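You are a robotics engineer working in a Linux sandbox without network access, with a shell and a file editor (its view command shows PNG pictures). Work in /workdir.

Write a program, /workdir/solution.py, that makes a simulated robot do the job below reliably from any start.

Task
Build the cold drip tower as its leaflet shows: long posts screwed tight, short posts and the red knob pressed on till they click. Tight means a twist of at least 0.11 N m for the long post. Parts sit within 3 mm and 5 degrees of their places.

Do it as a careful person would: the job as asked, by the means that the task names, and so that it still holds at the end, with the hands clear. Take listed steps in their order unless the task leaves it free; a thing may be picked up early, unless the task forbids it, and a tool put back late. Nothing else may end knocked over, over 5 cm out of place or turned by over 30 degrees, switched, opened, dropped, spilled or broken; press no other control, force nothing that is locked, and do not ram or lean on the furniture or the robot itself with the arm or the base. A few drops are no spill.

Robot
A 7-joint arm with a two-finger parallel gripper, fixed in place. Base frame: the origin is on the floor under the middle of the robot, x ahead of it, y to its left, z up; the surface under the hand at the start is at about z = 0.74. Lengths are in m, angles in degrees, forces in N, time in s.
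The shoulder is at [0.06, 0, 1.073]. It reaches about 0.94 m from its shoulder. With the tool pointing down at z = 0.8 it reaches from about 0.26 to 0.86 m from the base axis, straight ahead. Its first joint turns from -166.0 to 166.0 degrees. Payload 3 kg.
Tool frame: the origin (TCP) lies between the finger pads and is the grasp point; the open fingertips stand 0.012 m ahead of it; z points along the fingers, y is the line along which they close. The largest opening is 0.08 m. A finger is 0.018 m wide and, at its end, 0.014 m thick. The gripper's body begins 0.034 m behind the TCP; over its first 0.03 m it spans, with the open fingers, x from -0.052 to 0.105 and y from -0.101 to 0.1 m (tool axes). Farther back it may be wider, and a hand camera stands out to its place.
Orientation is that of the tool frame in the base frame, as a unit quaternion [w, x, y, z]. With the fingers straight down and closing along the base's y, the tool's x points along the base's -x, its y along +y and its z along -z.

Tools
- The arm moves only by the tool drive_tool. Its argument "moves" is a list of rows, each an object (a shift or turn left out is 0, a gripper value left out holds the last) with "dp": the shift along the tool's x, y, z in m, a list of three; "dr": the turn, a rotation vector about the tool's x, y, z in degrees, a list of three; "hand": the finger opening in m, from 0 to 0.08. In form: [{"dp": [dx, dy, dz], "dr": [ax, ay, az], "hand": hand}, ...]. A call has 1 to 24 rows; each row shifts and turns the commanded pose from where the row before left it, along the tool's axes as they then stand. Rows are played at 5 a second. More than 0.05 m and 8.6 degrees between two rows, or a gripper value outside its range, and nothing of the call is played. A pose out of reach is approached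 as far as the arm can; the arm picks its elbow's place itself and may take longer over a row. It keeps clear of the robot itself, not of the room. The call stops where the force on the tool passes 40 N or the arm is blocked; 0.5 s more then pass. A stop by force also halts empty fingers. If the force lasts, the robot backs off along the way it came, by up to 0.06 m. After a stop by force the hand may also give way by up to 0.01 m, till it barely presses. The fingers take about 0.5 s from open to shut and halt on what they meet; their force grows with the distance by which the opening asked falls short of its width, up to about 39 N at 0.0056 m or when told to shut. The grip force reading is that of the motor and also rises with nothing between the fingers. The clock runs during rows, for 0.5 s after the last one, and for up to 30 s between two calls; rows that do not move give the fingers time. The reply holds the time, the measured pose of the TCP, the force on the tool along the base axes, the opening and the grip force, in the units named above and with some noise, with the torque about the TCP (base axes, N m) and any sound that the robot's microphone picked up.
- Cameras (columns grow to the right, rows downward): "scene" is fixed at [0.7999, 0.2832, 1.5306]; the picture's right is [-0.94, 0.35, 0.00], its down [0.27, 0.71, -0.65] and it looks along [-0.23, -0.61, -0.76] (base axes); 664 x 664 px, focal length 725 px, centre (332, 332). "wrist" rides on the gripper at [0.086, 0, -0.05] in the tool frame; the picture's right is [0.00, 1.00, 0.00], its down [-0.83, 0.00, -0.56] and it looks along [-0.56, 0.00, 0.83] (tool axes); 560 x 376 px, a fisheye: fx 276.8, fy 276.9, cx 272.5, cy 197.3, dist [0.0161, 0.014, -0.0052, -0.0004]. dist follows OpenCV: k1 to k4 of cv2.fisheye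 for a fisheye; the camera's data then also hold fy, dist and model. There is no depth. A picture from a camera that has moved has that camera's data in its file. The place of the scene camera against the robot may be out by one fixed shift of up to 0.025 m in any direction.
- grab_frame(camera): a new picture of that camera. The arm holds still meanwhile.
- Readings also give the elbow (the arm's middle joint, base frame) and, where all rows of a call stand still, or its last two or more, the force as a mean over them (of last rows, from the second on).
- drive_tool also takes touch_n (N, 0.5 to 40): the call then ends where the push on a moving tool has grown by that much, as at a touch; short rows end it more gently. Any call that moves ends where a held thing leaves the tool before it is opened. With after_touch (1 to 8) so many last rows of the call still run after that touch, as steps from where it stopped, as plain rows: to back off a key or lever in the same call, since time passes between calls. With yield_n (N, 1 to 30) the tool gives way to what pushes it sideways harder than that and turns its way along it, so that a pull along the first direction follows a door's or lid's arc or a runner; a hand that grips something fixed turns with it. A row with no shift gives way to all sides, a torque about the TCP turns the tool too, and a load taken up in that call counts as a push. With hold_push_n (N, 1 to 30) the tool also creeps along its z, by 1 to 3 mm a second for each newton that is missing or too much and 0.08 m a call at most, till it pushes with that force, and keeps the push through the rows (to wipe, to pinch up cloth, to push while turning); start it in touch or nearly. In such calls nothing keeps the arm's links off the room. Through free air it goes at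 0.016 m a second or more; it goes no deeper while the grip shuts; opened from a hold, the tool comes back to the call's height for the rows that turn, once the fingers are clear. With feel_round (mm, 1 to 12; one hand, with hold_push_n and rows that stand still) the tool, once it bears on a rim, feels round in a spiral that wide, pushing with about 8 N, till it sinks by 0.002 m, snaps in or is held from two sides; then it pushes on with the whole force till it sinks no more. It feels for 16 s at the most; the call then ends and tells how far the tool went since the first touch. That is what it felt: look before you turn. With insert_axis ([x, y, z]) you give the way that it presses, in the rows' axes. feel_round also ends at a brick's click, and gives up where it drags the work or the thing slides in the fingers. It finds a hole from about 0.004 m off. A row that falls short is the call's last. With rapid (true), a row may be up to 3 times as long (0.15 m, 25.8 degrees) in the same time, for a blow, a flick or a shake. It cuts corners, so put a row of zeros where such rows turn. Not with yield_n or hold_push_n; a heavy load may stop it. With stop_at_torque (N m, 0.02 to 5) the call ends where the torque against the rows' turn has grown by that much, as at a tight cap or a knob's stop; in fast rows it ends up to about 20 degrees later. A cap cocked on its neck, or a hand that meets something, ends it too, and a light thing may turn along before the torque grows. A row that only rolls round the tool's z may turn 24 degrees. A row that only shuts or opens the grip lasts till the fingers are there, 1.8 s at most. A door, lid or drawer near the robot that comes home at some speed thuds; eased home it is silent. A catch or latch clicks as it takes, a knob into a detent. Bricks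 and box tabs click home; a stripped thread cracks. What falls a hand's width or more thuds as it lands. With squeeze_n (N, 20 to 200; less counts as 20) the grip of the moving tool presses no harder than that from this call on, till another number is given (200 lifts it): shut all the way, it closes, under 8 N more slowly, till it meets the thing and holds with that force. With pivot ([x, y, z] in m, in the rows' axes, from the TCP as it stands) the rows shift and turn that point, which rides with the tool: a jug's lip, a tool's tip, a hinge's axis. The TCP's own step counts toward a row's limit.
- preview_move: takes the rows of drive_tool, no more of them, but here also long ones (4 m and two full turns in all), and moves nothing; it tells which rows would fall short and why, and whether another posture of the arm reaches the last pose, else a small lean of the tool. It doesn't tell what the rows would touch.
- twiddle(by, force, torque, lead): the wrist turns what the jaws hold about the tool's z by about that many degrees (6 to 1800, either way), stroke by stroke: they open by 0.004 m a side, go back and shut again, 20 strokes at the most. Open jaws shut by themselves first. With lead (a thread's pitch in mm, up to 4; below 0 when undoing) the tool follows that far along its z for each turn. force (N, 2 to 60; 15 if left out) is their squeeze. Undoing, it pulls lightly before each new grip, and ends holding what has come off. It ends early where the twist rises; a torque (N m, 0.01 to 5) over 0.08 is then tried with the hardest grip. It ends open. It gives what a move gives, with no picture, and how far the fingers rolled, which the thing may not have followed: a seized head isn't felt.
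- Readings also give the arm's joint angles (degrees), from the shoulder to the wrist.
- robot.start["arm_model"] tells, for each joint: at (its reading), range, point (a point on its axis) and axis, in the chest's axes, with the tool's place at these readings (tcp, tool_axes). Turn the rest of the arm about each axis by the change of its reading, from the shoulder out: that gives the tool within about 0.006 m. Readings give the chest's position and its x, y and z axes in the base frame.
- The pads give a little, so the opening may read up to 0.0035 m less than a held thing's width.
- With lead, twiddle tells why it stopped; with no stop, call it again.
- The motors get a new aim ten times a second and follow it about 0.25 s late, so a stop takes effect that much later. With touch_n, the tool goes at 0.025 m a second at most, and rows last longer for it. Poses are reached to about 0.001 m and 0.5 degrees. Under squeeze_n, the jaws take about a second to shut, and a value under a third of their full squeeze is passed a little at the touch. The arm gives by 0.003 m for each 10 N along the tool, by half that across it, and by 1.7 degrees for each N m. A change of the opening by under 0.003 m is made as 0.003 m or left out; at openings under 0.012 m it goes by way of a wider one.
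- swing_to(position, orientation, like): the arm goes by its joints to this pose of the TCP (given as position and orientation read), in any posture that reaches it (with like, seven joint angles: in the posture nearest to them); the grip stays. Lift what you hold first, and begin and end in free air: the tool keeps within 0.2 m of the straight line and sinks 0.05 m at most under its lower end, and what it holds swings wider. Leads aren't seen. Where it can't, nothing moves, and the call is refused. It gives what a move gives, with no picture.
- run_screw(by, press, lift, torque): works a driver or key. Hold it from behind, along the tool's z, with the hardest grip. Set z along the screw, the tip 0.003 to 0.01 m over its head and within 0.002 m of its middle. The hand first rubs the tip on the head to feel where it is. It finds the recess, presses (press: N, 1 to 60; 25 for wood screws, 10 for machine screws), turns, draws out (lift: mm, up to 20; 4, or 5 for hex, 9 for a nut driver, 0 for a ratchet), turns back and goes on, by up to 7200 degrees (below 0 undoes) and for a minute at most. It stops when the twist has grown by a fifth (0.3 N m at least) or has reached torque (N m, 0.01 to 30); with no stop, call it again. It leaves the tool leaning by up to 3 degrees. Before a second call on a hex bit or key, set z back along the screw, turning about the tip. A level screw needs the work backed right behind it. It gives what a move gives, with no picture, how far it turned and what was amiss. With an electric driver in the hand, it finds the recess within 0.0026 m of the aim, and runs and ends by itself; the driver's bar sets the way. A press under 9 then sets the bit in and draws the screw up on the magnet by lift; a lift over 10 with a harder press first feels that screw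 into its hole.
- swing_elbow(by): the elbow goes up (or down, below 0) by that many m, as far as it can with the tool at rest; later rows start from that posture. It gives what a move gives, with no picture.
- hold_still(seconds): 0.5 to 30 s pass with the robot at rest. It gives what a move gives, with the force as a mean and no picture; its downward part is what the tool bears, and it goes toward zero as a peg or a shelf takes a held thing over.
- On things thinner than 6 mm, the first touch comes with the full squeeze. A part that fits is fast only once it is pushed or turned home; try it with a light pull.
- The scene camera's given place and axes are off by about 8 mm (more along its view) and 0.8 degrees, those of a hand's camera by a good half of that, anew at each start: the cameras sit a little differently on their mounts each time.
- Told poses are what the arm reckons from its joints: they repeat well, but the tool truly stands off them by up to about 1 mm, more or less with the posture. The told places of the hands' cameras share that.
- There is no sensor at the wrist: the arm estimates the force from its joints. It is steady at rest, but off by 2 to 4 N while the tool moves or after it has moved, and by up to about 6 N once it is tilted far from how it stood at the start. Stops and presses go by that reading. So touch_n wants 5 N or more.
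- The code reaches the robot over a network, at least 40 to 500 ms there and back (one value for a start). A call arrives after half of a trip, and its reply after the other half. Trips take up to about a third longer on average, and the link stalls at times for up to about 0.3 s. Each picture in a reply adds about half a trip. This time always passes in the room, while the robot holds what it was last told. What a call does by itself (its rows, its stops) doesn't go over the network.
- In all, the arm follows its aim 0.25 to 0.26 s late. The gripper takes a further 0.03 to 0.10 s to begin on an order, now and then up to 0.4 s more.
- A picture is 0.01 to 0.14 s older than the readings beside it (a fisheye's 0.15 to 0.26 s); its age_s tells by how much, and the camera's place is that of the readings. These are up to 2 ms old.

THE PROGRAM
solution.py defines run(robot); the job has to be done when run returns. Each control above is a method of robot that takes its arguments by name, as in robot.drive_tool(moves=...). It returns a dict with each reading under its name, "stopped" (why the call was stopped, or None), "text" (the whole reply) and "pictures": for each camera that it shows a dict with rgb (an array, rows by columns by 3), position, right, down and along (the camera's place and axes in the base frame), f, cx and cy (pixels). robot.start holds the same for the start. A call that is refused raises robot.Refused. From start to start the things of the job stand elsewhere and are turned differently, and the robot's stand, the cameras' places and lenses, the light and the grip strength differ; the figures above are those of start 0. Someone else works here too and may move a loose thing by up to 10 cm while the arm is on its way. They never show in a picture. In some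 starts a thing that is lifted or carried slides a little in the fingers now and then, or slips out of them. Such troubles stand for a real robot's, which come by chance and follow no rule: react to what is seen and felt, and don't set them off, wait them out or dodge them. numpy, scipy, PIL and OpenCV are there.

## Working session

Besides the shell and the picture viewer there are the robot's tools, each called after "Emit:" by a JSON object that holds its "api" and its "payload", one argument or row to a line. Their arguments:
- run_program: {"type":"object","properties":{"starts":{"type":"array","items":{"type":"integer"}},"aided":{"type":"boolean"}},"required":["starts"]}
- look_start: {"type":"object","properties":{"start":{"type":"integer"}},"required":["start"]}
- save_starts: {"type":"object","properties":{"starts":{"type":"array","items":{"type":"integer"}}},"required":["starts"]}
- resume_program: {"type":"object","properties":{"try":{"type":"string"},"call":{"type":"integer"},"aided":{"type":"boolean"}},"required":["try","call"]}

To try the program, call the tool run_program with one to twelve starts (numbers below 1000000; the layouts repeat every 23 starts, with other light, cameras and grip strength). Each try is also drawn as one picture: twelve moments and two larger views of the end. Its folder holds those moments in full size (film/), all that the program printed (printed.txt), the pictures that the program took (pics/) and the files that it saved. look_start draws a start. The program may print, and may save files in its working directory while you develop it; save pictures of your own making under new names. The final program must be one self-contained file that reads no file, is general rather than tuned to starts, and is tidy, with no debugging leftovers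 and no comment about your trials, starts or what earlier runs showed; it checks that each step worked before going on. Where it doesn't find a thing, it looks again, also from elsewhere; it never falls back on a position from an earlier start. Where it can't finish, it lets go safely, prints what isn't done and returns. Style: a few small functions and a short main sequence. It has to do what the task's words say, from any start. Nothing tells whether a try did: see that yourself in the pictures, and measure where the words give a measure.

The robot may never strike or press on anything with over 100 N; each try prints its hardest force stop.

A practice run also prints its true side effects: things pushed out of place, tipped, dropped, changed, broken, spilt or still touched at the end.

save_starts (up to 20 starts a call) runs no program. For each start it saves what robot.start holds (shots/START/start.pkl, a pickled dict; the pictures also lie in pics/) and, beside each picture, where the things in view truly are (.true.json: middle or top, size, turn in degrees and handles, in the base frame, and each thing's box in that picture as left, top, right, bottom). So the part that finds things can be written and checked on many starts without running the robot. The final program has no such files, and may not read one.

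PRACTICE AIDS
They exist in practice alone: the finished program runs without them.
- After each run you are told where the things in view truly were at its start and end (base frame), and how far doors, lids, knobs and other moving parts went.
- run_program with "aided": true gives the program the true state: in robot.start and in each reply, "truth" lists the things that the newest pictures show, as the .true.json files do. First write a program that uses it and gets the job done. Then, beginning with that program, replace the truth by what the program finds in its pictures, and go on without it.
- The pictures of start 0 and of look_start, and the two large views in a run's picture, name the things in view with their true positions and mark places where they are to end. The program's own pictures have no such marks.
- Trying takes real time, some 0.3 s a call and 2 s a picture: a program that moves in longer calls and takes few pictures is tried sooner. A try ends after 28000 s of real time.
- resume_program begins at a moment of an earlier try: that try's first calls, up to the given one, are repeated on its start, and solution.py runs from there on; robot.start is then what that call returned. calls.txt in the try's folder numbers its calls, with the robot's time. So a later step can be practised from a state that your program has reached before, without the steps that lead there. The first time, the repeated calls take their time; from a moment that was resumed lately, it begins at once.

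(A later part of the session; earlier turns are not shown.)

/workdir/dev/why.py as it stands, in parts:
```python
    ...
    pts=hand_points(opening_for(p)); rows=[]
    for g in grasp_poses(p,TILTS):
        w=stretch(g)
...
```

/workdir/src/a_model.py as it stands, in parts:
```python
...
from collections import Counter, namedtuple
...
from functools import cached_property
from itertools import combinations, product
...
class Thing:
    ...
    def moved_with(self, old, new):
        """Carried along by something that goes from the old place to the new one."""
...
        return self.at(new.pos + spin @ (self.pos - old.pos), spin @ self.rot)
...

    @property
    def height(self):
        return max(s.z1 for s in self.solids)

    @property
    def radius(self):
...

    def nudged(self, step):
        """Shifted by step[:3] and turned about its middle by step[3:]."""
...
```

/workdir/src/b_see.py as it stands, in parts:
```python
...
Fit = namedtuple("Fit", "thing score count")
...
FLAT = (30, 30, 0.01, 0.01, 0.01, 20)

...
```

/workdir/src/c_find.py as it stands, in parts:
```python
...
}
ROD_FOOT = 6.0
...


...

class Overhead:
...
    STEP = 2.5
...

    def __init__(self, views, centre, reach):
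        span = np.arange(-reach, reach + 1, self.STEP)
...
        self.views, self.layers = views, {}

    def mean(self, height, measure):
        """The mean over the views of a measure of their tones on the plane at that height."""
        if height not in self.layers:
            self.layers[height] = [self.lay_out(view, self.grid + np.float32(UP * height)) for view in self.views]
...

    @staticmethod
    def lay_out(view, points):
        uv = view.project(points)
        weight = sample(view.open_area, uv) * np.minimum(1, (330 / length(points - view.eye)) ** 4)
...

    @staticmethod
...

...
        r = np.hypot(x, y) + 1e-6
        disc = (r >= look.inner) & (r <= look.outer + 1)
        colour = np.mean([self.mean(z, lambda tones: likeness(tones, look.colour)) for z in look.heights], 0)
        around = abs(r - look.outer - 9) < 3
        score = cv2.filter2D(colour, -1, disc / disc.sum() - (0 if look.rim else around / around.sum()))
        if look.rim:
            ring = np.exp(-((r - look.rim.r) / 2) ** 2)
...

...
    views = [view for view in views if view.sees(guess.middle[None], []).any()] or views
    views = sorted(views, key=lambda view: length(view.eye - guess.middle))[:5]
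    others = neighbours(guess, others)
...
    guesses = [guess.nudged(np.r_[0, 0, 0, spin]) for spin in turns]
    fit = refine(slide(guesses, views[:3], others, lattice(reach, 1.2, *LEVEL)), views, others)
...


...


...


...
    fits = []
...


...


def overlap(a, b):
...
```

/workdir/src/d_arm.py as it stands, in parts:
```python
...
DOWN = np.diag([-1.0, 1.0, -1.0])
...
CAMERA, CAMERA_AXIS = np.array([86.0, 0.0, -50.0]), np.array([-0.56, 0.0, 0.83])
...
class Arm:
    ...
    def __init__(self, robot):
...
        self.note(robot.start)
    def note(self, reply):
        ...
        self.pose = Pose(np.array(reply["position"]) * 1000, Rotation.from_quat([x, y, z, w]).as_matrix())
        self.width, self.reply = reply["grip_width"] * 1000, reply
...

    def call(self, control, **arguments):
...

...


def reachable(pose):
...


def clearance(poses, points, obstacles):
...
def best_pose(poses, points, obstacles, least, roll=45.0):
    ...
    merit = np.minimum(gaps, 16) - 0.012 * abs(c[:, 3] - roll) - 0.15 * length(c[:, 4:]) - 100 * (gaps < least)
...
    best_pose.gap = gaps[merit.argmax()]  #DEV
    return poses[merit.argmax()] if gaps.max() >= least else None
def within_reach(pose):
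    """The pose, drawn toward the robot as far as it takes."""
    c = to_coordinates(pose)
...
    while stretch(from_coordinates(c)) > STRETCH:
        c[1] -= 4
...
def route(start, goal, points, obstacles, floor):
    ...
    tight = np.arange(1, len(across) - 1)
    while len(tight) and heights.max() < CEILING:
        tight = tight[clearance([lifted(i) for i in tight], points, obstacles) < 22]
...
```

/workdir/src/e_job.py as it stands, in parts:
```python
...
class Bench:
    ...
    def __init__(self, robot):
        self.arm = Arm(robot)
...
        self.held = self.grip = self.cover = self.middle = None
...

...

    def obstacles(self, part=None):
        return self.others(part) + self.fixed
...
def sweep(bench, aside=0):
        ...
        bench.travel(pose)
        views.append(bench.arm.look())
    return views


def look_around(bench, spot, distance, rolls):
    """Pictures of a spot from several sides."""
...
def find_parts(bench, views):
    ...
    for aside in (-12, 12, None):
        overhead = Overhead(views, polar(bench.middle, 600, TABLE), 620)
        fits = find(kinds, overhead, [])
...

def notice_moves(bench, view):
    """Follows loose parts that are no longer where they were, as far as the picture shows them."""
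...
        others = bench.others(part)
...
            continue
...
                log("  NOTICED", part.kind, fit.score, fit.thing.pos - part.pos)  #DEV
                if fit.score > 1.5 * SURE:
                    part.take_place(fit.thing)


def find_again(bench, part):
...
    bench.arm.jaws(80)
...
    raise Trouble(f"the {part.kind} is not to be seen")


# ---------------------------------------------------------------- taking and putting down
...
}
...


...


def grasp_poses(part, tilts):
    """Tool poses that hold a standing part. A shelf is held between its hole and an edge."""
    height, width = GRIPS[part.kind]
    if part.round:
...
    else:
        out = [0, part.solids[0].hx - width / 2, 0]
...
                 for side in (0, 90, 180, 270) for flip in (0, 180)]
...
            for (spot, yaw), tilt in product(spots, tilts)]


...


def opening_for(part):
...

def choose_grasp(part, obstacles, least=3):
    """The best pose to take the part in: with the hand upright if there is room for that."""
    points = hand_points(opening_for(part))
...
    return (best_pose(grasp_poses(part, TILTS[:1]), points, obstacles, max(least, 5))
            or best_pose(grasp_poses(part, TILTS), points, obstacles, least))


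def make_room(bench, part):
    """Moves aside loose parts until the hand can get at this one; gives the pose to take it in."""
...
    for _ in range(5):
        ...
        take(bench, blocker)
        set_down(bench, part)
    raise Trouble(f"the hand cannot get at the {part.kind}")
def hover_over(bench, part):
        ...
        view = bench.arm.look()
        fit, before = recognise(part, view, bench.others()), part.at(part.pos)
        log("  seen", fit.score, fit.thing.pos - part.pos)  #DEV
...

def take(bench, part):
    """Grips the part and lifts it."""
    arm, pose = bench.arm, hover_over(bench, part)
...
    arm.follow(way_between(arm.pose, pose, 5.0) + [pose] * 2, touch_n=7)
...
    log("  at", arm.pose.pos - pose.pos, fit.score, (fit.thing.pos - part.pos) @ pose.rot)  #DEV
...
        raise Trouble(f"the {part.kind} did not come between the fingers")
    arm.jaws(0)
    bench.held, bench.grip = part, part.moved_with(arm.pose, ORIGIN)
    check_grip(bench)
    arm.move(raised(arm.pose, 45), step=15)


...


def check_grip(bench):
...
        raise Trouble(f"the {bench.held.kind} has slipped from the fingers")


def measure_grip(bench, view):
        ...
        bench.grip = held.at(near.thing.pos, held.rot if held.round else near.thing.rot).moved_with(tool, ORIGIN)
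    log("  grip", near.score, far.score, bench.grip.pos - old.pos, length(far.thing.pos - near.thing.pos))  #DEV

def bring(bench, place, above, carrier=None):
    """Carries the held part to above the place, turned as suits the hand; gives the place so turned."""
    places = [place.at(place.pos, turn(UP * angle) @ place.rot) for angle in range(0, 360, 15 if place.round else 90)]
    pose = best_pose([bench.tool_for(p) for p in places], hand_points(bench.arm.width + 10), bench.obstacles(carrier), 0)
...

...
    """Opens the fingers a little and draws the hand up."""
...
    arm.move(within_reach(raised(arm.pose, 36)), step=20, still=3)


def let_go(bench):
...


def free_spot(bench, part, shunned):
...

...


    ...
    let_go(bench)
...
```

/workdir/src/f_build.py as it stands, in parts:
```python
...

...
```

```bash
cd /workdir && cp -r src /tmp/src_017 && python - <<'EOF'
import sys; sys.path.insert(0,'dev')
from ed import *
sub('a',"spin = new.rot @ old.rot.T","spin = Rotation.from_matrix(new.rot @ old.rot.T).as_matrix()")
sub('a',"from functools import cached_property","from contextlib import suppress\nfrom functools import cached_property")
sub('a','''    def nudged(self, step):''','''    @property
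    def fallen(self):
        return self.lean > 45

    def nudged(self, step):''')
# ---- finding
sub('c','''ROD_FOOT = 6.0
''','''ROD_FOOT = 6.0
# The kinds that can topple, and how far they then lean.
TOPPLED = {"long post": 90, "short post": 90, "rod": 90, "knob": 90, "amber glass": 90, "blue glass": 90,
           "carafe": 90, "filter": 110}
''')
redo('c','Overhead','''
class Overhead:
    """The pictures, laid out on level planes over a square round the centre."""
    STEP = 2.5
    X, Y = np.meshgrid(*[np.arange(-28, 29) * STEP] * 2)

    def __init__(self, views, centre, reach):
        span = np.arange(-reach, reach + 1, self.STEP)
        self.grid = np.dstack(np.meshgrid(span + centre[0], span + centre[1], centre[2])).astype(np.float32)
        self.views, self.layers = views, {}

    def mean(self, height, measure):
        """The mean over the views of a measure of their tones on the plane at that height."""
        if height not in self.layers:
            self.layers[height] = [self.lay_out(view, self.grid + np.float32(UP * height)) for view in self.views]
        total, weights = 0, 0.15
        for layer in self.layers[height]:
            tones, weight = layer[..., :3].astype(np.float32), layer[..., 3:].astype(np.float32)
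            total, weights = total + np.atleast_3d(measure(tones)) * weight, weights + weight
        return total / weights

    @staticmethod
    def lay_out(view, points):
        uv = view.project(points)
        weight = sample(view.open_area, uv) * np.minimum(1, (330 / length(points - view.eye)) ** 4)
        return np.dstack([sample(view.tone, uv), weight]).astype(np.float16)

    @staticmethod
    def peaks(score):
        tops = score * (score >= cv2.dilate(score, np.ones((13, 13))))
        return np.unravel_index(np.argsort(-tops, axis=None)[:30], score.shape)

    def standing(self, kind):
        """Upright things of that kind at the places that look most like it, the best first."""
        look, x, y = LOOKS[kind], self.X, self.Y
        r = np.hypot(x, y) + 1e-6
        disc = (r >= look.inner) & (r <= look.outer + 1)
        colour = np.mean([self.mean(z, lambda tones: likeness(tones, look.colour)) for z in look.heights], 0)
        around = abs(r - look.outer - 9) < 3
        score = cv2.filter2D(colour, -1, disc / disc.sum() - (0 if look.rim else around / around.sum()))
        if look.rim:
            ring = np.exp(-((r - look.rim.r) / 2) ** 2)
            flow = self.mean(look.rim.z, lambda tones: edge_flow(tones, 0.012))
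            score *= sum(cv2.filter2D(flow[..., i], -1, ring * k / r ** 2 / ring.sum())
                         for i, k in enumerate((x * x - y * y, 2 * x * y))) + 0.05
        return [Thing(kind, p + UP * ROD_FOOT * (kind == "rod")) for p in self.grid[self.peaks(score)]]

    def lying(self, kind):
        """The same for toppled things, each either way round."""
        if kind not in TOPPLED:
            return []
        shape = Thing(kind, np.zeros(3), turn([0, TOPPLED[kind], 0]))
        shape = shape.at(-shape.middle)
        height = -shape.world(skin(shape.solids, 5))[:, 2].min()
        colour = self.mean(height, lambda tones: likeness(tones, LOOKS[kind].colour))
        scores = []
        for yaw in range(0, 180, 6):
            gaps = shape.distance(np.dstack([self.X, self.Y, 0 * self.X]) @ turn(UP * yaw))
            inside, around = gaps < 0, abs(gaps - 7) < 3
            scores.append(cv2.filter2D(colour, -1, inside / inside.sum() - 0.5 * around / around.sum()))
        best = self.peaks(np.max(scores, 0))
        return [shape.nudged(np.r_[p + UP * height, 0, 0, yaw + flip])
                for p, yaw in zip(self.grid[best], 6 * np.argmax(scores, 0)[best]) for flip in (0, 180)]
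''')
redo('c','examine','''
def examine(guess, views, others, reach=4, swing=45, trust=0.0):
    """Fits a thing that rests near the guess. The score weighs its edges and, the less the trust, its colour."""
    views = [view for view in views if view.sees(guess.middle[None], []).any()] or views
    views = sorted(views, key=lambda view: length(view.eye - guess.middle))[:5]
    others = neighbours(guess, others)
    turns = lattice(0 if guess.round and not guess.fallen else swing, 130 / max(guess.radius, guess.height / 2), UP)
    guesses = [guess.nudged(np.r_[0, 0, 0, spin]) for spin in turns]
    fit = refine(slide(guesses, views[:3], others, lattice(reach, 1.2, *LEVEL)), views, others)
    return weigh_colour(fit, views, others, trust)


def weigh_colour(fit, views, others, trust=0.0):
    return fit._replace(score=fit.score * min(1, trust + 1.5 * colour_match(fit.thing, views, others)))


def recognise(part, view, others, reach=8):
    """Fits a part that should be where it was last known to be."""
    return examine(part, [view], [other for other in others if other is not part], reach, 0.75 * reach, 0.5)


def search(kind, overhead, others, count):
    """The best fit for a part that may have fallen: it may stand, lie, or lean on something."""
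    fits = []
    for guesses in (overhead.standing(kind), overhead.lying(kind)):
        for guess in [g for g in guesses if all(other.distance(g.middle) > 1 for other in others)][:count]:
            slender = guess.height > 8 * guess.radius
            fits.append(examine(guess, overhead.views, others, *((16, 8 if slender else 90) if guess.fallen else ())))
    fits = sorted(fits, key=lambda fit: -fit.score)[:3]
    return max((settle(fit, overhead.views, others) for fit in fits), key=lambda fit: fit.score, default=NOTHING)


def settle(fit, views, others):
    """Lets the fit rise and lean, if that suits the pictures clearly better."""
    others = neighbours(fit.thing, others)
    free = weigh_colour(refine(fit.thing, views, others, (9,) * 6, (9, 9, 7, 7, 5, 4, 3, 2, 1.5)), views, others)
    return free if len(views) > 1 and free.score > fit.score + 0.08 else fit
''')
sub('c',"overhead.candidates(kind)","overhead.standing(kind)")
sub('b','''FLAT = (30''','''NOTHING = Fit(None, 0.0, 0)
FLAT = (30''')
# ---- arm
sub('d',"STRETCH = 715.5","STRETCH, CEILING = 715.5, 1125.0")
redo('d','reachable','''
def strain(pose):
    """Above 0 near the end of the arm's reach or of its wrist's roll, above 1 beyond it."""
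    return max(0, stretch(pose) - STRETCH + 8, abs(to_coordinates(pose)[3] - 45) - 151) / 8


def reachable(pose):
    return strain(pose) < 1 and stretch(pose) > 230 and pose.pos[2] < CEILING
''')
sub('d',"    merit -= [max(0, stretch(p) - STRETCH + 8) for p in poses]\n","    merit += 0.05 * c[:, 4] - [6 * strain(p) for p in poses]\n")
sub('d','''    c = to_coordinates(pose)
    while stretch''','''    c = to_coordinates(pose)
    c[2] = min(c[2], CEILING)
    while stretch''')
sub('d',"heights.max() < TABLE + 450","heights.max() < CEILING")
sub('d',"self.robot, self.camera_errors = robot, []","self.robot, self.camera_errors, self.clicked = robot, [], False")
sub('d','''reply["grip_width"] * 1000, reply
''','''reply["grip_width"] * 1000, reply
        self.clicked |= any(sound in str(reply.get("heard")) for sound in ("snap", "click"))
''')
# ---- job
sub('e','''            views.append(bench.arm.look())
    return views


def correct''','''            views.append(bench.arm.look())
    return views or [bench.arm.look()]


def correct''')
sub('e',"polar(bench.middle, 600, 0)","polar(bench.middle, 600, TABLE)")
redo('e','notice_moves','''
def notice_moves(bench, view):
    """Follows loose parts that are no longer where they were, as far as the picture shows them."""
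    for part in bench.movable():
        others = bench.others(part)
        if length(part.middle - view.eye) > 330 or not view.sees(part.world(skin(part.solids, 20)), others).all():
            continue
        if recognise(part, view, others, 4).score < SURE / 2:
            for fit in find([part.kind], Overhead([view], np.r_[part.pos[:2], TABLE], 140), others):
                log("  NOTICED", part.kind, fit.score, fit.thing.pos - part.pos)  #DEV
                if fit.score > 1.5 * SURE:
                    part.take_place(fit.thing)
''')
sub('e','''    def obstacles(self''','''    def movable(self):
        return [t for t in self.loose if t.kind not in ("rod", "stand")]

    def obstacles(self''')
redo('e','find_again','''
def find_again(bench, part):
    """Looks for a part that has gone: near its last place, then all over the table, on the boards too."""
    bench.arm.jaws(80)
    others, spot = bench.others(part), np.r_[part.pos[:2], TABLE]
    for aside in (None, 0, 14):
        views = look_around(bench, spot, 280, (0, 90, 170)) if aside is None else sweep(bench, aside)
        fits = [search(part.kind, Overhead(views, spot, 220 if aside is None else 600), others, 6),
                settle(examine(part, views, others), views, others)]
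        if fits[0].score < 2.5 * SURE:
            fits += [search(part.kind, Overhead(views, board.world(UP * board.solids[0].z1), board.radius), others, 2)
                     for board in others if not board.round and board.kind != "stand"]
        fit = max(fits, key=lambda f: f.score)
        log("  AGAIN", part.kind, [round(f.score, 2) for f in fits], fit.thing and (fit.thing.middle, round(fit.thing.lean)))  #DEV
        if fit.score > SURE / 4 and (fit.score < 2.5 * SURE or fit.thing.lean > 2):
            views = look_around(bench, fit.thing.middle, 170, (170, 70, -40))
            turned = [fit.thing.nudged(np.r_[0, 0, 0, 0, 0, yaw]) for yaw in (0, 180)]
            fit = max((settle(examine(t, views, others, 14, 20), views, others) for t in turned), key=lambda f: f.score)
            log("  CLOSER", fit.score, fit.thing.middle, round(fit.thing.lean))  #DEV
        if fit.score > 1.25 * SURE:
            return part.take_place(fit.thing)
    raise Trouble(f"the {part.kind} is not to be seen")
''')
sub('e',"TILTS = (0, 10, 20, 30, 40, 48)","TILTS = (0, 10, 20, 30, 40, 48, 54)")
redo('e','grasp_poses','''
def fingertip_drop(tilt):
    return abs(frame(0, tilt)[2]) @ [9, 0, 12]


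def grasp_poses(part, tilts):
    """Tool poses that hold a standing part. A shelf is held between its hole and an edge."""
    height, width = GRIPS[part.kind]
    if part.round:
        spots = [(np.zeros(3), azimuth(part.pos) + roll) for roll in (*range(-105, 196, 15), 188, 201)]
    else:
        out = [0, part.solids[0].hx - width / 2, 0]
        spots = [(turn(UP * side) @ out, heading(part.rot[:, 0]) + side + flip)
                 for side in (0, 90, 180, 270) for flip in (0, 180)]
    return [Pose(part.world(spot + UP * max(height, 2 + fingertip_drop(tilt))), frame(yaw, tilt))
            for (spot, yaw), tilt in product(spots, tilts)]


def righting_poses(part):
    """Tool poses that hold a toppled part from its upper end, so that a turn of the wrist can stand it up."""
    spot, yaw = part.world(UP * (5 + 0.75 * GRIPS[part.kind][0])), heading(part.rot[:, 2])
    floor = max(TABLE, part.world(skin(part.solids, 5))[:, 2].min())
    return [Pose(np.r_[spot[:2], max(spot[2] + 3, floor + 0.6 + fingertip_drop(tilt))], frame(yaw + flip, tilt))
            for flip, tilt in ((0, 54), (0, 46), (180, -16))]
''')
redo('e','choose_grasp','''
def choose_grasp(part, obstacles, least=3):
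    """The best pose to take the part in: with the hand upright if there is room for that."""
    points = hand_points(opening_for(part))
    if part.fallen:
        return best_pose(righting_poses(part), points, obstacles, least)
    return (best_pose(grasp_poses(part, TILTS[:1]), points, obstacles, max(least, 5))
            or best_pose(grasp_poses(part, TILTS), points, obstacles, least))
''')
sub('e','''movable = [t for t in bench.loose if t is not part and t.kind not in ("rod", "stand")]''','''movable = [t for t in bench.movable() if t is not part]''')
sub('e',"examine(part, [view], bench.others(part), 8, 6), part.at","recognise(part, view, bench.others()), part.at")
redo('e','take','''
def take(bench, part):
    """Grips the part and lifts it."""
    arm, pose = bench.arm, hover_over(bench, part)
    arm.move(raised(pose, max(25, part.world(skin(part.solids, 9))[:, 2].max() + 18 - pose.pos[2])), step=20)
    arm.follow(way_between(arm.pose, pose, 5.0) + [pose] * 2, touch_n=7)
    fit = recognise(part, arm.look(), bench.others(), 3)
    log("  at", arm.pose.pos - pose.pos, fit.score, (fit.thing.pos - part.pos) @ pose.rot)  #DEV
    if length(arm.pose.pos - pose.pos) > 4 or fit.score < SURE / 2:
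        raise Trouble(f"the {part.kind} did not come between the fingers")
    arm.jaws(0)
    bench.held, bench.grip = part, part.moved_with(arm.pose, ORIGIN)
    check_grip(bench)
    arm.move(raised(arm.pose, 45), step=15)
''')
redo('e','check_grip','''
def holds(bench):
    return bench.held and -5.5 < bench.arm.width - GRIPS[bench.held.kind][1] < 3


def check_grip(bench):
    if not holds(bench):
        raise Trouble(f"the {bench.held.kind} has slipped from the fingers")
''')
sub('e',"place.rot @ turn(UP * angle)) for angle","turn(UP * angle) @ place.rot) for angle")
sub('e','''log("  grip", near.score, far.score, bench.grip.pos - old.pos)''','''log("  grip", near.score, far.score, bench.grip.pos - old.pos, length(far.thing.pos - near.thing.pos))''')
redo('e','set_down','''
def resting_place(bench, shunned):
    """Where to leave the held part, and on what. A short part may be left leaning, to drop back on its foot."""
    part, grip = bench.held, bench.grip
    if part.kind == "rod":
        stand = first_of("stand", bench.loose)
        return Thing("rod", stand.pos + UP * ROD_FOOT), stand
    tilt, height = heading([-grip.rot[2, 2], grip.rot[0, 2]]), grip.local(ORIGIN.pos)[2]
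    lean = np.clip(tilt, -20 - 0.42 * height, min(76, 48 + 0.6 * height)) - tilt
    place = Thing(part.kind, free_spot(bench, part, shunned), turn(lean * grip.rot[1]))
    return place.at(place.pos + UP * abs(np.sin(np.radians(lean))) * part.radius), None


def set_down(bench, shunned=None):
    """Stands the held part on a free spot of the table, or the rod in its stand."""
    arm, part = bench.arm, bench.held
    place, stand = resting_place(bench, shunned)
    above = 30 if stand else 12
    place = bring(bench, place, above + 13, stand)
    measure_grip(bench, arm.look())
    arm.move(raised(bench.tool_for(place), above), step=5)
    arm.feel_to(raised(bench.tool_for(place), -8))
    log("  down", bench.carried().pos - place.pos)  #DEV
    let_go(bench)
    fit = recognise(place.at(np.r_[place.pos[:2], TABLE], np.eye(3)) if place.lean > 1 else place, arm.look(), bench.others(part))
    log("  set", fit.score, fit.thing.pos - place.pos)  #DEV
    part.take_place(fit.thing)
    if fit.score < SURE:
        find_again(bench, part)
''')
# ---- build
sub('f',"wide = examine(board, [view], others, 9, 9)","wide = examine(board, [view], others, 9, 9, 0.5)")
sub('f','''    views = look_around(bench, base.pos, 300 + bench.tower[-1].pos[2] - TABLE, (-45, 45, 135))''','''    views = look_around(bench, (base.pos + bench.tower[-1].pos) / 2, 270, (-45, 45, 135))''')
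sub('f','overhead.candidates("base")','overhead.standing("base")')
sub('f','''    arm = bench.arm
    arm.move(raised(bench.tool_for(place), step.depth + 8), step=4)''','''    arm, arm.clicked = bench.arm, False
    arm.move(raised(bench.tool_for(place), step.depth + 8), step=4)''')
sub('f',"        return bench.carried().pos[2] - place.pos[2] < SLACK","        return arm.clicked or bench.carried().pos[2] - place.pos[2] < SLACK")
redo('f','screw_tight','''
def screw_tight(arm, place):
    """Turns a long post till it holds against the twist asked; tells whether it did."""
    for _ in range(4):
        arm.call("twiddle", by=1440, force=15, torque=0.16, lead=1.0)
        log("  rolled", arm.reply.get("fingers rolled"))  #DEV
        if "torque asked" in (arm.reply["stopped"] or ""):
            return True
    return False
''')
redo('f','press_home','''
def press_home(arm, place):
    """Presses a part on by its sides and, failing that, with the fingertips on its top; tells whether it clicked."""
    if not arm.clicked:
        arm.feel_to(raised(arm.pose, -24), 28)
    if not arm.clicked:
        top = place.solids[0].z1 if place.kind == "short post" else place.height
        arm.jaws(GRIPS[place.kind][1] + 10)
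        arm.move(Pose(place.pos + UP * (top + 19), arm.pose.rot), step=6, still=2)
        arm.jaws(9)
        arm.feel_to(raised(arm.pose, -28), 35)
        log("  TOP PRESS")  #DEV
        arm.move(raised(arm.pose, 6))
    return arm.clicked
''')
redo('f','confirm','''
def sits(bench, step, part, views):
    """Whether the pictures show the part in its place."""
    place, carrier = place_of(step, bench.tower), first_of(step.carrier, bench.tower)
    others = [other for other in bench.others(part) if other is not carrier]
    fit = refine(place, views, others, (1, 1, 0.3, 0.5, 0.5, 1), (4, 3, 2, 2))
    log("  placed", fit.score, fit.thing.middle - place.middle, fit.thing.lean)  #DEV
    part.take_place(place)
    return fit.score > SURE and length(fit.thing.middle - place.middle) < 3 and fit.thing.lean < 5


def confirm(bench, step, part):
    """Checks that the part sits in its place: in one picture, or in doubt from all round."""
    view = bench.arm.look()
    follow_tower(bench, view)
    if not sits(bench, step, part, [view]):
        log("  DOUBT")  #DEV
        bench.arm.jaws(80)
        return sits(bench, step, part, look_around(bench, part.middle, 150, (-60, 45, 150)))
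    return True
''')
sub('f','''    if part and abs(arm.width - GRIPS[part.kind][1] + 1) <= 5:''','''    if holds(bench):''')
sub('f','''sorted((t for t in bench.loose if t.kind not in ("rod", "stand")), key''','''sorted(bench.movable(), key''')
redo('f','mount','''
def mount(bench, step):
    """One step of the leaflet. A part counts to the tower as soon as it is in, so that nothing fast is pulled at."""
    part = fetch(bench, step.kind)
    place = aim(bench, step)
    insert(bench, step, place)
    bench.loose.remove(part)
    bench.tower.append(part)
    part.take_place(place)
    bench.held = None
    fast = step.kind in FASTEN and FASTEN[step.kind](bench.arm, place)
    draw_back(bench.arm, step.kind)
    if not confirm(bench, step, part) and not fast:
        bench.loose.append(bench.tower.pop())
        find_again(bench, part)
        raise Trouble(f"the {step.kind} did not stay in its place")
    if fast or step.kind not in FASTEN:
        bench.done.append(step)
''')
redo('e','let_go','''
def draw_back(arm, kind):
    """Opens the fingers a little and draws the hand up."""
    arm.jaws(13 if kind == "filter" else GRIPS[kind][1] + 12)
    arm.move(within_reach(raised(arm.pose, 24)), step=8)
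    arm.move(within_reach(raised(arm.pose, 36)), step=20, still=3)


def let_go(bench):
    part, bench.held = bench.held, None
    part.take_place(bench.carried())
    draw_back(bench.arm, part.kind)
''')
sub('e',"self.loose, self.tower, self.fixed = [], [], []","self.loose, self.tower, self.fixed, self.done = [], [], [], []")
redo('f','run','''
def build(bench):
    """Goes through the leaflet; a step that goes wrong is begun afresh."""
    tries = Counter()
    while len(bench.tower) <= len(STEPS):
        step = STEPS[len(bench.tower) - 1]
        save_state(bench, step.kind)  #DEV
        tries[step] += 1
        if tries[step] > 7:
            raise Trouble(f"the {step.kind} could not be put in")
        if tries[step] == 1 and len(bench.tower) in (1, 4, 8, 12) and not attempt(bench, clear_way):
            attempt(bench, clear_way)
        attempt(bench, mount, step)


def stand_back(bench):
    """Lowers what is still held till it bears, lets go, and takes the hand away from the work."""
    arm = bench.arm
    with suppress(Trouble):
        if holds(bench):
            arm.feel_to(Pose(np.r_[arm.pose.pos[:2], TABLE], arm.pose.rot))
            let_go(bench)
        bench.travel(Pose(polar(bench.middle, 370, 1080), frame(bench.middle)))


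def run(robot):
    bench = Bench(robot)
    if STATE: globals()["survey"] = lambda b: (load_state(b, STATE), b.done.extend(STEPS[:len(b.tower) - 1]))  #DEV
    try:
        survey(bench)
        build(bench)
    except Trouble as trouble:
        print(f"Stopped, as {trouble}.")
    save_state(bench, "end")  #DEV
    stand_back(bench)
    left = [step.kind for step in STEPS if step not in bench.done]
    print(f"Not done: {', '.join(left)}." if left else "The tower is built.")
''')
EOF
python dev/build.py dev
python - <<'EOF'
import sys; sys.path.insert(0,'/workdir/dev')
from common import *
b=fake_bench('/workdir/runs/017_start18/s173.st')
p=first_of('long post',b.loose); g=choose_grasp(p,b.obstacles(p)); print(to_coordinates(g),best_pose.gap)
# righting geometry
for k in TOPPLED:
    sh=Thing(k,np.zeros(3),turn(UP*30)@turn([0,TOPPLED[k],0])); sh=sh.at(np.r_[500,0,TABLE-sh.world(skin(sh.solids,5))[:,2].min()]); out=[]
    for g in righting_poses(sh):
        b.held=sh; b.grip=sh.moved_with(g,ORIGIN); log=lambda *a:None; import common; common.log=log
        pl,_=resting_place(b,None); t=b.tool_for(pl); pts=hand_points(40)
        out.append('pick low %.0f lean %.0f tilt %.0f low %.0f'%((pts@g.rot[2]).min()+g.pos[2]-TABLE,pl.lean,tilt_of(t),(pts@t.rot[2]).min()+t.pos[2]-TABLE))
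    print(k,out)
EOF
```

```text
1527 lines
[-21.44 891.74 837.   201.82 -45.88  16.04] 8.405882241174432
long post ['pick low 0 lean 0 tilt 36 low 48', 'pick low 0 lean 0 tilt 44 low 33', 'pick low 0 lean 0 tilt 74 low 41']
short post ['pick low 0 lean 0 tilt 36 low 19', 'pick low 0 lean 4 tilt 40 low 11', 'pick low 0 lean 0 tilt 74 low 12']
rod ['pick low 0 lean 0 tilt 36 low 31', 'pick low 0 lean 0 tilt 44 low 16', 'pick low 0 lean 0 tilt 74 low 24']
knob ['pick low 0 lean 9 tilt 27 low 3', 'pick low 0 lean 17 tilt 27 low 5', 'pick low 0 lean 16 tilt 58 low 2']
amber glass ['pick low 15 lean 0 tilt 36 low 11', 'pick low 15 lean 7 tilt 37 low 12', 'pick low 16 lean 1 tilt 73 low 6']
blue glass ['pick low 17 lean 0 tilt 36 low 11', 'pick low 17 lean 7 tilt 37 low 12', 'pick low 18 lean 1 tilt 73 low 6']
carafe ['pick low 15 lean 1 tilt 35 low 8', 'pick low 15 lean 9 tilt 35 low 12', 'pick low 16 lean 4 tilt 70 low 6']
filter ['pick low 0 lean 21 tilt 35 low 15', 'pick low 0 lean 29 tilt 35 low 17', 'pick low 0 lean 25 tilt 69 low 12']
```

Emit:
{"api": "run_program", "payload": {
  "starts": [1,2,5,12,18,20]
}}

```text
start 1: the program ran to its end; ended at 1697 s after 675 calls; force stops 0; side effects: none; picture: runs/018_start1/film.png
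truly, at the start (base frame, m): drip tower base middle [0.612, 0.177, 0.758], turned 82.0 degrees; cork coaster middle [0.574, 0.514, 0.744], turned -96.0 degrees; glass carafe middle [0.404, 0.071, 0.77], turned 121.0 degrees; carafe collar middle [0.637, 0.35, 0.748], turned 136.0 degrees; large shelf middle [0.667, -0.052, 0.75], turned -87.0 degrees; amber grounds glass middle [0.475, 0.171, 0.768], turned 178.0 degrees; filter disc middle [0.561, 0.362, 0.761], turned -109.0 degrees; spreader dish middle [0.754, 0.436, 0.747], turned -25.0 degrees; small shelf middle [0.734, 0.331, 0.745], turned -90.0 degrees; blue water glass middle [0.772, 0.535, 0.768], turned 87.0 degrees; valve rod middle [0.654, -0.163, 0.781], turned -90.0 degrees; water glass lid middle [0.855, -0.083, 0.747], turned 110.0 degrees; long post middle [0.774, 0.115, 0.799], turned 107.0 degrees; long post middle [0.785, 0.061, 0.799], turned 110.0 degrees; long post middle [0.769, -0.015, 0.799], turned 91.0 degrees; long post middle [0.87, -0.151, 0.799], turned 93.0 degrees
truly, at the end (base frame, m): drip tower base middle [0.611, 0.177, 0.758], turned 82.0 degrees; cork coaster middle [0.612, 0.177, 0.766], turned -120.0 degrees; glass carafe middle [0.61, 0.177, 0.8], turned 159.0 degrees; carafe collar middle [0.61, 0.177, 0.831], turned 173.0 degrees; large shelf middle [0.612, 0.177, 0.878], turned -8.0 degrees; amber grounds glass middle [0.611, 0.178, 0.885], turned -115.0 degrees; spreader dish middle [0.611, 0.179, 0.915], turned 177.0 degrees; small shelf middle [0.612, 0.178, 0.946], turned 172.0 degrees; blue water glass middle [0.612, 0.18, 0.963], turned -24.0 degrees; valve rod middle [0.611, 0.18, 0.975], turned -54.0 degrees; water glass lid middle [0.612, 0.181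, 0.992], turned -22.0 degrees; long post middle [0.554, 0.133, 0.822], turned 113.0 degrees; long post middle [0.568, 0.234, 0.822], turned -148.0 degrees; long post middle [0.669, 0.22, 0.822], turned 113.0 degrees; long post middle [0.655, 0.119, 0.822], turned 1.0 degrees; short post middle [0.64, 0.14, 0.916], turned 119.0 degrees
A mishap: the arm did not get through (stopped in row 4: the held thing left the tool; the commanded pose is now the measured one).
A mishap: the knob does not go into its place.
A mishap: the knob does not go into its place.
A mishap: the knob does not go into its place.
A mishap: the knob does not go into its place.
A mishap: the knob does not go into its place.
A mishap: the knob does not go into its place.
A mishap: the knob does not go into its place.
Stopped, as the knob could not be put in.
Not done: knob.

start 2: the program ran to its end; ended at 550 s after 182 calls; force stops 0; side effects: none; picture: runs/018_start2/film.png
truly, at the start (base frame, m): drip tower base middle [0.741, 0.22, 0.758], turned -155.0 degrees; cork coaster middle [0.571, 0.263, 0.744], turned 116.0 degrees; glass carafe middle [0.582, 0.577, 0.77], turned 124.0 degrees; carafe collar middle [0.582, 0.345, 0.748], turned -83.0 degrees; large shelf middle [0.68, 0.02, 0.75], turned -95.0 degrees; amber grounds glass middle [0.699, 0.614, 0.768], turned -17.0 degrees; filter disc middle [0.447, 0.371, 0.761], turned 0.0 degrees; spreader dish middle [0.74, 0.514, 0.747], turned -152.0 degrees; small shelf middle [0.798, 0.386, 0.745], turned -92.0 degrees; blue water glass middle [0.686, 0.402, 0.768], turned 146.0 degrees; valve rod middle [0.629, -0.103, 0.781], turned -70.0 degrees; water glass lid middle [0.61, -0.22, 0.747], turned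 -42.0 degrees; long post middle [0.811, 0.071, 0.799], turned 117.0 degrees; long post middle [0.778, -0.037, 0.799], turned 85.0 degrees; long post middle [0.857, -0.026, 0.799], turned 86.0 degrees; long post middle [0.784, 0.007, 0.799], turned 73.0 degrees
truly, at the end (base frame, m): drip tower base middle [0.74, 0.221, 0.758], turned -155.0 degrees; cork coaster middle [0.739, 0.22, 0.766], turned 111.0 degrees; glass carafe middle [0.739, 0.22, 0.8], turned 87.0 degrees; carafe collar middle [0.74, 0.22, 0.831], turned -104.0 degrees; large shelf middle [0.68, 0.02, 0.75], turned -95.0 degrees; amber grounds glass middle [0.699, 0.614, 0.768], turned -17.0 degrees; filter disc middle [0.447, 0.371, 0.761], turned 0.0 degrees; spreader dish middle [0.74, 0.514, 0.747], turned -152.0 degrees; small shelf middle [0.402, 0.644, 0.745], turned 90.0 degrees; blue water glass middle [0.686, 0.402, 0.768], turned 146.0 degrees; valve rod middle [0.629, -0.103, 0.781], turned -70.0 degrees; water glass lid middle [0.61, -0.22, 0.747], turned -42.0 degrees; long post middle [0.837, 0.266, 0.751], turned 21.0 degrees; long post middle [0.764, 0.289, 0.822], turned 99.0 degrees; long post middle [0.715, 0.153, 0.822], turned 103.0 degrees; long post middle [0.672, 0.246, 0.822], turned 121.0 degrees
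A mishap: the long post has slipped from the fingers.
A mishap: the hand cannot get at the long post.
A mishap: the hand cannot get at the long post.
A mishap: the hand cannot get at the long post.
A mishap: the hand cannot get at the long post.
A mishap: the hand cannot get at the long post.
A mishap: the hand cannot get at the long post.
A mishap: the hand cannot get at the long post.
Stopped, as the long post could not be put in.
Not done: long post, large shelf, amber glass, filter, spreader, short post, short post, short post, short post, small shelf, blue glass, rod, lid, knob.

start 5: the program ran to its end; ended at 1925 s after 733 calls; force stops 2, the hardest at 40 N; side effects: none; picture: runs/018_start5/film.png
truly, at the start (base frame, m): drip tower base middle [0.65, 0.213, 0.758], turned -79.0 degrees; cork coaster middle [0.661, 0.615, 0.744], turned 160.0 degrees; glass carafe middle [0.681, 0.489, 0.77], turned -125.0 degrees; carafe collar middle [0.493, 0.412, 0.748], turned -5.0 degrees; large shelf middle [0.715, 0.023, 0.75], turned -85.0 degrees; amber grounds glass middle [0.526, 0.611, 0.768], turned 101.0 degrees; filter disc middle [0.794, 0.236, 0.761], turned -39.0 degrees; spreader dish middle [0.45, 0.322, 0.747], turned -42.0 degrees; small shelf middle [0.789, 0.425, 0.745], turned -167.0 degrees; blue water glass middle [0.594, 0.366, 0.768], turned -5.0 degrees; valve rod middle [0.737, -0.141, 0.781], turned -102.0 degrees; water glass lid middle [0.491, 0.154, 0.747], turned 102.0 degrees; long post middle [0.864, 0.066, 0.799], turned 84.0 degrees; long post middle [0.82, 0.123, 0.799], turned 58.0 degrees; long post middle [0.875, -0.029, 0.799], turned 86.0 degrees; long post middle [0.843, -0.075, 0.799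], turned 83.0 degrees
truly, at the end (base frame, m): drip tower base middle [0.649, 0.212, 0.758], turned -80.0 degrees; cork coaster middle [0.649, 0.211, 0.766], turned 66.0 degrees; glass carafe middle [0.649, 0.212, 0.8], turned -127.0 degrees; large shelf middle [0.65, 0.211, 0.878], turned 10.0 degrees; amber grounds glass middle [0.651, 0.21, 0.885], turned 65.0 degrees; spreader dish middle [0.651, 0.21, 0.915], turned -62.0 degrees; small shelf middle [0.651, 0.212, 0.946], turned -170.0 degrees; blue water glass middle [0.652, 0.212, 0.963], turned 95.0 degrees; water glass lid middle [0.653, 0.212, 0.992], turned -38.0 degrees; long post middle [0.608, 0.152, 0.822], turned -6.0 degrees; long post middle [0.59, 0.253, 0.822], turned 53.0 degrees; long post middle [0.69, 0.271, 0.822], turned 116.0 degrees; short post middle [0.689, 0.184, 0.916], turned 95.0 degrees; short post middle [0.624, 0.173, 0.916], turned 75.0 degrees; short post middle [0.612, 0.238, 0.916], turned -175.0 degrees; short post middle [0.677, 0.249, 0.916], turned 101.0 degrees
A mishap: the short post has slipped from the fingers.
A mishap: the coaster does not go into its place.
A mishap: the coaster does not go into its place.
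A mishap: the knob does not go into its place.
A mishap: the knob does not go into its place.
A mishap: the knob does not go into its place.
A mishap: the knob does not go into its place.
A mishap: the knob does not go into its place.
The tower is built.

start 12: the program ran to its end; ended at 2362 s after 794 calls; force stops 0; side effects: none; picture: runs/018_start12/film.png
truly, at the start (base frame, m): drip tower base middle [0.68, 0.253, 0.758], turned 4.0 degrees; cork coaster middle [0.508, 0.184, 0.744], turned 56.0 degrees; glass carafe middle [0.556, 0.507, 0.77], turned 132.0 degrees; carafe collar middle [0.441, 0.307, 0.748], turned -117.0 degrees; large shelf middle [0.648, 0.049, 0.75], turned 95.0 degrees; amber grounds glass middle [0.569, 0.402, 0.768], turned -74.0 degrees; filter disc middle [0.433, 0.496, 0.761], turned -78.0 degrees; spreader dish middle [0.687, 0.611, 0.747], turned -43.0 degrees; small shelf middle [0.724, 0.405, 0.745], turned -80.0 degrees; blue water glass middle [0.699, 0.506, 0.768], turned 79.0 degrees; valve rod middle [0.615, -0.098, 0.781], turned -101.0 degrees; water glass lid middle [0.671, -0.234, 0.747], turned -165.0 degrees; long post middle [0.76, 0.127, 0.799], turned 115.0 degrees; long post middle [0.803, 0.055, 0.799], turned 106.0 degrees; long post middle [0.835, -0.049, 0.799], turned 93.0 degrees; long post middle [0.7, -0.114, 0.799], turned 61.0 degrees
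truly, at the end (base frame, m): drip tower base middle [0.679, 0.253, 0.758], turned 5.0 degrees; cork coaster middle [0.68, 0.253, 0.766], turned 77.0 degrees; glass carafe middle [0.678, 0.254, 0.8], turned 141.0 degrees; carafe collar middle [0.679, 0.254, 0.831], turned -129.0 degrees; large shelf middle [0.68, 0.254, 0.878], turned 95.0 degrees; amber grounds glass middle [0.681, 0.254, 0.885], turned -85.0 degrees; spreader dish middle [0.687, 0.611, 0.747], turned -43.0 degrees; small shelf middle [0.725, 0.4, 0.745], turned -81.0 degrees; blue water glass middle [0.732, 0.552, 0.771], turned -31.0 degrees; valve rod middle [0.615, -0.098, 0.781], turned -101.0 degrees; water glass lid middle [0.671, -0.234, 0.747], turned -165.0 degrees; long post middle [0.624, 0.3, 0.822], turned 141.0 degrees; long post middle [0.726, 0.308, 0.822], turned 119.0 degrees; long post middle [0.734, 0.207, 0.822], turned 114.0 degrees; long post middle [0.632, 0.198, 0.822], turned 98.0 degrees; short post middle [0.549, 0.089, 0.779], turned 94.0 degrees
A mishap: the arm did not get through (stopped in row 4: the held thing left the tool; the commanded pose is now the measured one).
A mishap: the blue glass is not to be seen.
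A mishap: the blue glass is not to be seen.
A mishap: the blue glass is not to be seen.
A mishap: the blue glass is not to be seen.
A mishap: the blue glass is not to be seen.
A mishap: the blue glass is not to be seen.
A mishap: the blue glass is not to be seen.
A mishap: the blue glass is not to be seen.
A mishap: the blue glass is not to be seen.
A mishap: the hand cannot get at the blue glass.
A mishap: the hand cannot get at the spreader.
A mishap: the hand cannot get at the spreader.
A mishap: the hand cannot get at the spreader.
Stopped, as the spreader could not be put in.
Not done: spreader, short post, short post, short post, short post, small shelf, blue glass, rod, lid, knob.

start 18: the program ran to its end; ended at 1219 s after 477 calls; force stops 0; side effects: none; picture: runs/018_start18/film.png
truly, at the start (base frame, m): drip tower base middle [0.67, -0.064, 0.758], turned -166.0 degrees; cork coaster middle [0.422, -0.037, 0.744], turned 122.0 degrees; glass carafe middle [0.421, 0.181, 0.77], turned 136.0 degrees; carafe collar middle [0.53, 0.092, 0.748], turned -91.0 degrees; large shelf middle [0.646, -0.257, 0.75], turned -60.0 degrees; amber grounds glass middle [0.568, 0.2, 0.768], turned -71.0 degrees; filter disc middle [0.615, 0.31, 0.761], turned 80.0 degrees; spreader dish middle [0.535, 0.348, 0.747], turned 54.0 degrees; small shelf middle [0.72, 0.312, 0.745], turned 170.0 degrees; blue water glass middle [0.758, 0.125, 0.768], turned 124.0 degrees; valve rod middle [0.659, -0.385, 0.781], turned -103.0 degrees; water glass lid middle [0.629, -0.523, 0.747], turned -2.0 degrees; long post middle [0.793, -0.235, 0.799], turned 97.0 degrees; long post middle [0.826, -0.298, 0.799], turned 66.0 degrees; long post middle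 [0.83, -0.358, 0.799], turned 103.0 degrees; long post middle [0.89, -0.327, 0.799], turned 98.0 degrees
truly, at the end (base frame, m): drip tower base middle [0.669, -0.064, 0.758], turned -165.0 degrees; cork coaster middle [0.67, -0.064, 0.766], turned 152.0 degrees; glass carafe middle [0.67, -0.064, 0.8], turned 106.0 degrees; large shelf middle [0.67, -0.065, 0.878], turned -75.0 degrees; amber grounds glass middle [0.67, -0.065, 0.885], turned -101.0 degrees; spreader dish middle [0.67, -0.065, 0.915], turned 9.0 degrees; small shelf middle [0.671, -0.065, 0.946], turned 105.0 degrees; blue water glass middle [0.672, -0.065, 0.963], turned 119.0 degrees; water glass lid middle [0.672, -0.064, 0.992], turned 93.0 degrees; long post middle [0.706, -0.002, 0.822], turned 89.0 degrees; long post middle [0.607, -0.028, 0.822], turned -52.0 degrees; long post middle [0.633, -0.127, 0.822], turned -11.0 degrees; long post middle [0.732, -0.101, 0.822], turned -32.0 degrees; short post middle [0.647, -0.105, 0.916], turned 136.0 degrees; short post middle [0.63, -0.041, 0.916], turned 74.0 degrees; short post middle [0.711, -0.088, 0.916], turned 57.0 degrees
A mishap: the knob does not go into its place.
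The tower is built.

start 20: the program ran to its end; ended at 1616 s after 672 calls; force stops 0; side effects: none; picture: runs/018_start20/film.png
truly, at the start (base frame, m): drip tower base middle [0.669, 0.215, 0.758], turned -94.0 degrees; cork coaster middle [0.452, 0.242, 0.744], turned -31.0 degrees; glass carafe middle [0.604, 0.383, 0.77], turned 9.0 degrees; carafe collar middle [0.532, 0.532, 0.748], turned -12.0 degrees; large shelf middle [0.641, 0.043, 0.75], turned -12.0 degrees; amber grounds glass middle [0.735, 0.581, 0.768], turned -103.0 degrees; filter disc middle [0.716, 0.489, 0.761], turned 164.0 degrees; spreader dish middle [0.45, 0.634, 0.747], turned -143.0 degrees; small shelf middle [0.744, 0.4, 0.745], turned -78.0 degrees; blue water glass middle [0.634, 0.593, 0.768], turned -114.0 degrees; valve rod middle [0.688, -0.127, 0.781], turned -77.0 degrees; water glass lid middle [0.934, -0.053, 0.747], turned -118.0 degrees; long post middle [0.753, 0.106, 0.799], turned 97.0 degrees; long post middle [0.824, 0.036, 0.799], turned 53.0 degrees; long post middle [0.81, -0.054, 0.799], turned 89.0 degrees; long post middle [0.753, -0.14, 0.799], turned 86.0 degrees
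truly, at the end (base frame, m): drip tower base middle [0.668, 0.214, 0.758], turned -94.0 degrees; cork coaster middle [0.668, 0.214, 0.766], turned -50.0 degrees; glass carafe middle [0.667, 0.213, 0.8], turned -9.0 degrees; large shelf middle [0.669, 0.215, 0.878], turned -3.0 degrees; amber grounds glass middle [0.669, 0.214, 0.885], turned 103.0 degrees; spreader dish middle [0.669, 0.214, 0.915], turned -177.0 degrees; small shelf middle [0.669, 0.215, 0.946], turned -93.0 degrees; blue water glass middle [0.668, 0.216, 0.963], turned 93.0 degrees; valve rod middle [0.668, 0.216, 0.975], turned -51.0 degrees; water glass lid middle [0.668, 0.215, 0.992], turned -128.0 degrees; long post middle [0.722, 0.262, 0.822], turned 100.0 degrees; long post middle [0.716, 0.16, 0.822], turned 74.0 degrees; long post middle [0.614, 0.167, 0.822], turned 119.0 degrees; long post middle [0.62, 0.268, 0.822], turned 112.0 degrees; short post middle [0.638, 0.25, 0.916], turned 129.0 degrees; short post middle [0.703, 0.246, 0.916], turned 91.0 degrees
A mishap: the knob does not go into its place.
A mishap: the knob does not go into its place.
A mishap: the knob does not go into its place.
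A mishap: the knob does not go into its place.
A mishap: the knob does not go into its place.
A mishap: the knob does not go into its place.
A mishap: the knob does not go into its place.
Stopped, as the knob could not be put in.
Not done: knob.
```

```bash
cd /workdir && for s in 1 20 5 18; do echo "-- $s"; sed -n '/STATE.*small shelf/,$p' runs/018_start$s/log.txt | grep -E "STATE|  tower|carrier|down|placed|FELT|bring|grip" | awk '/STATE/{printf "\n%s: ",$5; t=0; next} /bring/{b=$0} /grip/{g=$0; t=0} /tower/{if(!t) printf "%s %s", b, g; t=1} t&&!/bring|grip/{printf "%s",$0}' | sed -E 's/ +/ /g; s/\[ /[/g' | (if [ $s = 1 ]; then head -8; else grep knob | head -2; fi); done; grep -A12 "STATE.*knob" runs/018_start{1,20}/log.txt | grep -B1 "  grip" | grep view | head -9 | tr '\n' ' '
```

```text
-- 1

small: bring [16.7 608.6 956.2 65.6 0.1 0.1] 20.44 grip 0.7 0.69 [-0.9 0.9 -0.4] 0.07 tower 0.68 [0.1 -0.1] -0.26 down [-0.4 0.3 0.4] tower 0.7 [-0.1 0.1] -0.1 placed 0.71 [0. -0.1 0.1] 0.15
blue: bring [17.9 579.8 982.5 40.9 0.1 -0. ] 17.08 grip 0.39 0.39 [1.1 0.5 -0.8] 0.28 tower 0.66 [0.1 0.1] 0.29 down [-0.1 -0.6 1. ] tower 0.64 [-0.2 -0.1] -0.0 placed 0.47 [0.1 -0.1 0.2] 0.15
rod: bring [18. 580.6 1004.1 48.7 0.3 -0.2] 41.01 grip 0.64 0.73 [-1.4 0.1 0.1] 4.14 tower 0.62 [0. -0.] -0.1 carrier 0.49 [-0.1 -0. ] down [0.6 0.1 1.1] tower 0.64 [0. -0.1] -0.06 placed 0.84 [0.4 -0.3 -0. ] 0.11
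lid: bring [18. 580. 1004.1 44.1 0.4 0.1] 29.68 grip 0.53 0.49 [-0.1 0.8 -0.1] 0.84 tower 0.63 [-0.1 0.2] 0.11 carrier 0.49 [0.2 -0.1] down [-0.6 0.4 0.4] tower 0.61 [-0.1 -0. ] 0.08 placed 0.68 [-0.4 0.4 0.1] 0.15
knob: bring [17.9 580.1 1016.7 38.5 -0.1 -0.1] 5.63 grip 0.43 0.65 [3.5 -0.2 -2.9] 3.74 tower 0.64 [0.2 -0.1] 0.01 carrier 0.51 [0.1 0.1] down [0.5 -0.2 11.8] down [1. 0.2 11.7] FELT down [-2.9 -0.9 5.1]
knob: bring [17.9 578.9 1015.8 43. -0. 0. ] 4.8 grip 0.43 0.73 [2.8 -0. -2.7] 3.56 tower 0.65 [1.2 0.2] 0.56 carrier 0.36 [-0.4 0.1] down [0.7 0.2 11.7] down [0.6 1.2 11.5] FELT down [3. 1. 11.4]
knob: bring [18. 578.3 1015.8 43. -0.1 0. ] 4.75 grip 0.39 0.75 [2.7 0.4 -3.1] 4.03 tower 0.66 [1. -0.5] 0.87 carrier 0.51 [-0.1 -0.1] down [0.4 0.4 11.6] down [0.4 0.5 11.6] FELT down [2.8 -0.4 11.7]
-- 20
knob: bring [19.7 644.7 1016.2 43. 0.2 -0.2] 5.14 grip 0.36 0.63 [3. 0.7 -2.7] 3.46 tower 0.7 [0. -0.2] -0.05 carrier 0.49 [-0.3 0.1] down [0.6 0.1 11.5] down [-0.1 -0.5 11.7] FELT down [0.1 -3.8 5. ]
knob: bring [19.6 643.1 1016.2 42.6 -0.3 -0.2] 5.03 grip 0.38 0.67 [3.1 0.5 -2.7] 3.5 tower 0.72 [1.4 0.9] 0.08 carrier 0.57 [0.4 -0.2] down [0.6 0.5 11.4] down [0.3 0.2 11.3] FELT down [2.1 0.1 11.3]
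-- 5
knob: bring [19.5 626.7 1016. 42.7 0.1 0. ] 4.95 grip 0.49 0.66 [3.1 0.2 -2.1] 2.47 tower 0.61 [0.1 0.2] -0.03 carrier 0.47 [-0. -0.] down [0.4 0.4 11.3] down [0.8 0.3 11.3] FELT down [2.6 0.4 11.2]
knob: bring [19.6 625.5 1016.5 41.9 -0.1 0.2] 5.43 grip 0.46 0.64 [3.1 0.7 -2.3] 3.01 tower 0.55 [1.3 -0.8] -0.25 carrier 0.51 [-0.1 0. ] down [0.6 1.1 11.6] down [0.7 0.4 11.5] FELT down [0.7 -1.7 11.2]
-- 18
knob: bring [-6. 615.1 1015.9 44.1 -0.1 0.2] 4.84 grip 0.45 0.58 [2. 0.6 -2. ] 2.18 tower 0.56 [0.2 0.1] -0.04 carrier 0.53 [-0.1 0.2] down [0.4 0.3 10.9] down [0.4 -0.4 11. ] FELT down [0.2 -2.5 10.8]
knob: bring [-6. 613.6 1017.1 44.3 -0.1 0.2] 6.04 grip 0.42 0.62 [3.1 1. -2.3] 2.83 tower 0.55 [1.5 0.7] 0.23 carrier 0.61 [0.2 -0.1] down [0.8 -0.3 11.2] down [0.4 0.1 11.2] FELT down [-1.6 -3. 4.4] tower 0.52 [0.4 -0.5] 0.04 placed 0.36 [0.3 0.9 0.2] 0.25
```

```bash
cd /workdir && cat > /tmp/q.py <<'EOF'
import sys; sys.path.insert(0,'/workdir/dev')
from common import *
tiles=[]
d=rundir('018_start20'); n=len(glob.glob(d+'/v*.pk'))
L=open(d+'/log.txt').read(); L=L[L.index('knob real'):]
import re
ids=[int(x) for x in re.findall(r'view (\d+)',L)][:5]
for i in ids[:4]:
    v=load_view(d,i); T=v.loose+v.tower+v.held; p=first_of('knob',T)
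    tiles+= [overlay(v,[p]+([first_of('rod',T)] if i==ids[2] else []),T,330,focus=Thing('x',p.pos,None,[cyl(16,-25 if i==ids[2] else -4,20)]),label=str(i),gain=1.3)]
for i in ids[:4]:
    v=load_view(d,i); T=v.loose+v.tower+v.held; p=first_of('knob',T)
    tiles+= [overlay(v,[],T,330,focus=Thing('x',p.pos,None,[cyl(16,-25 if i==ids[2] else -4,20)]),label=str(i),gain=1.3)]
sheet(tiles,4)
EOF
python /tmp/q.py
```

```text
(no output)
```

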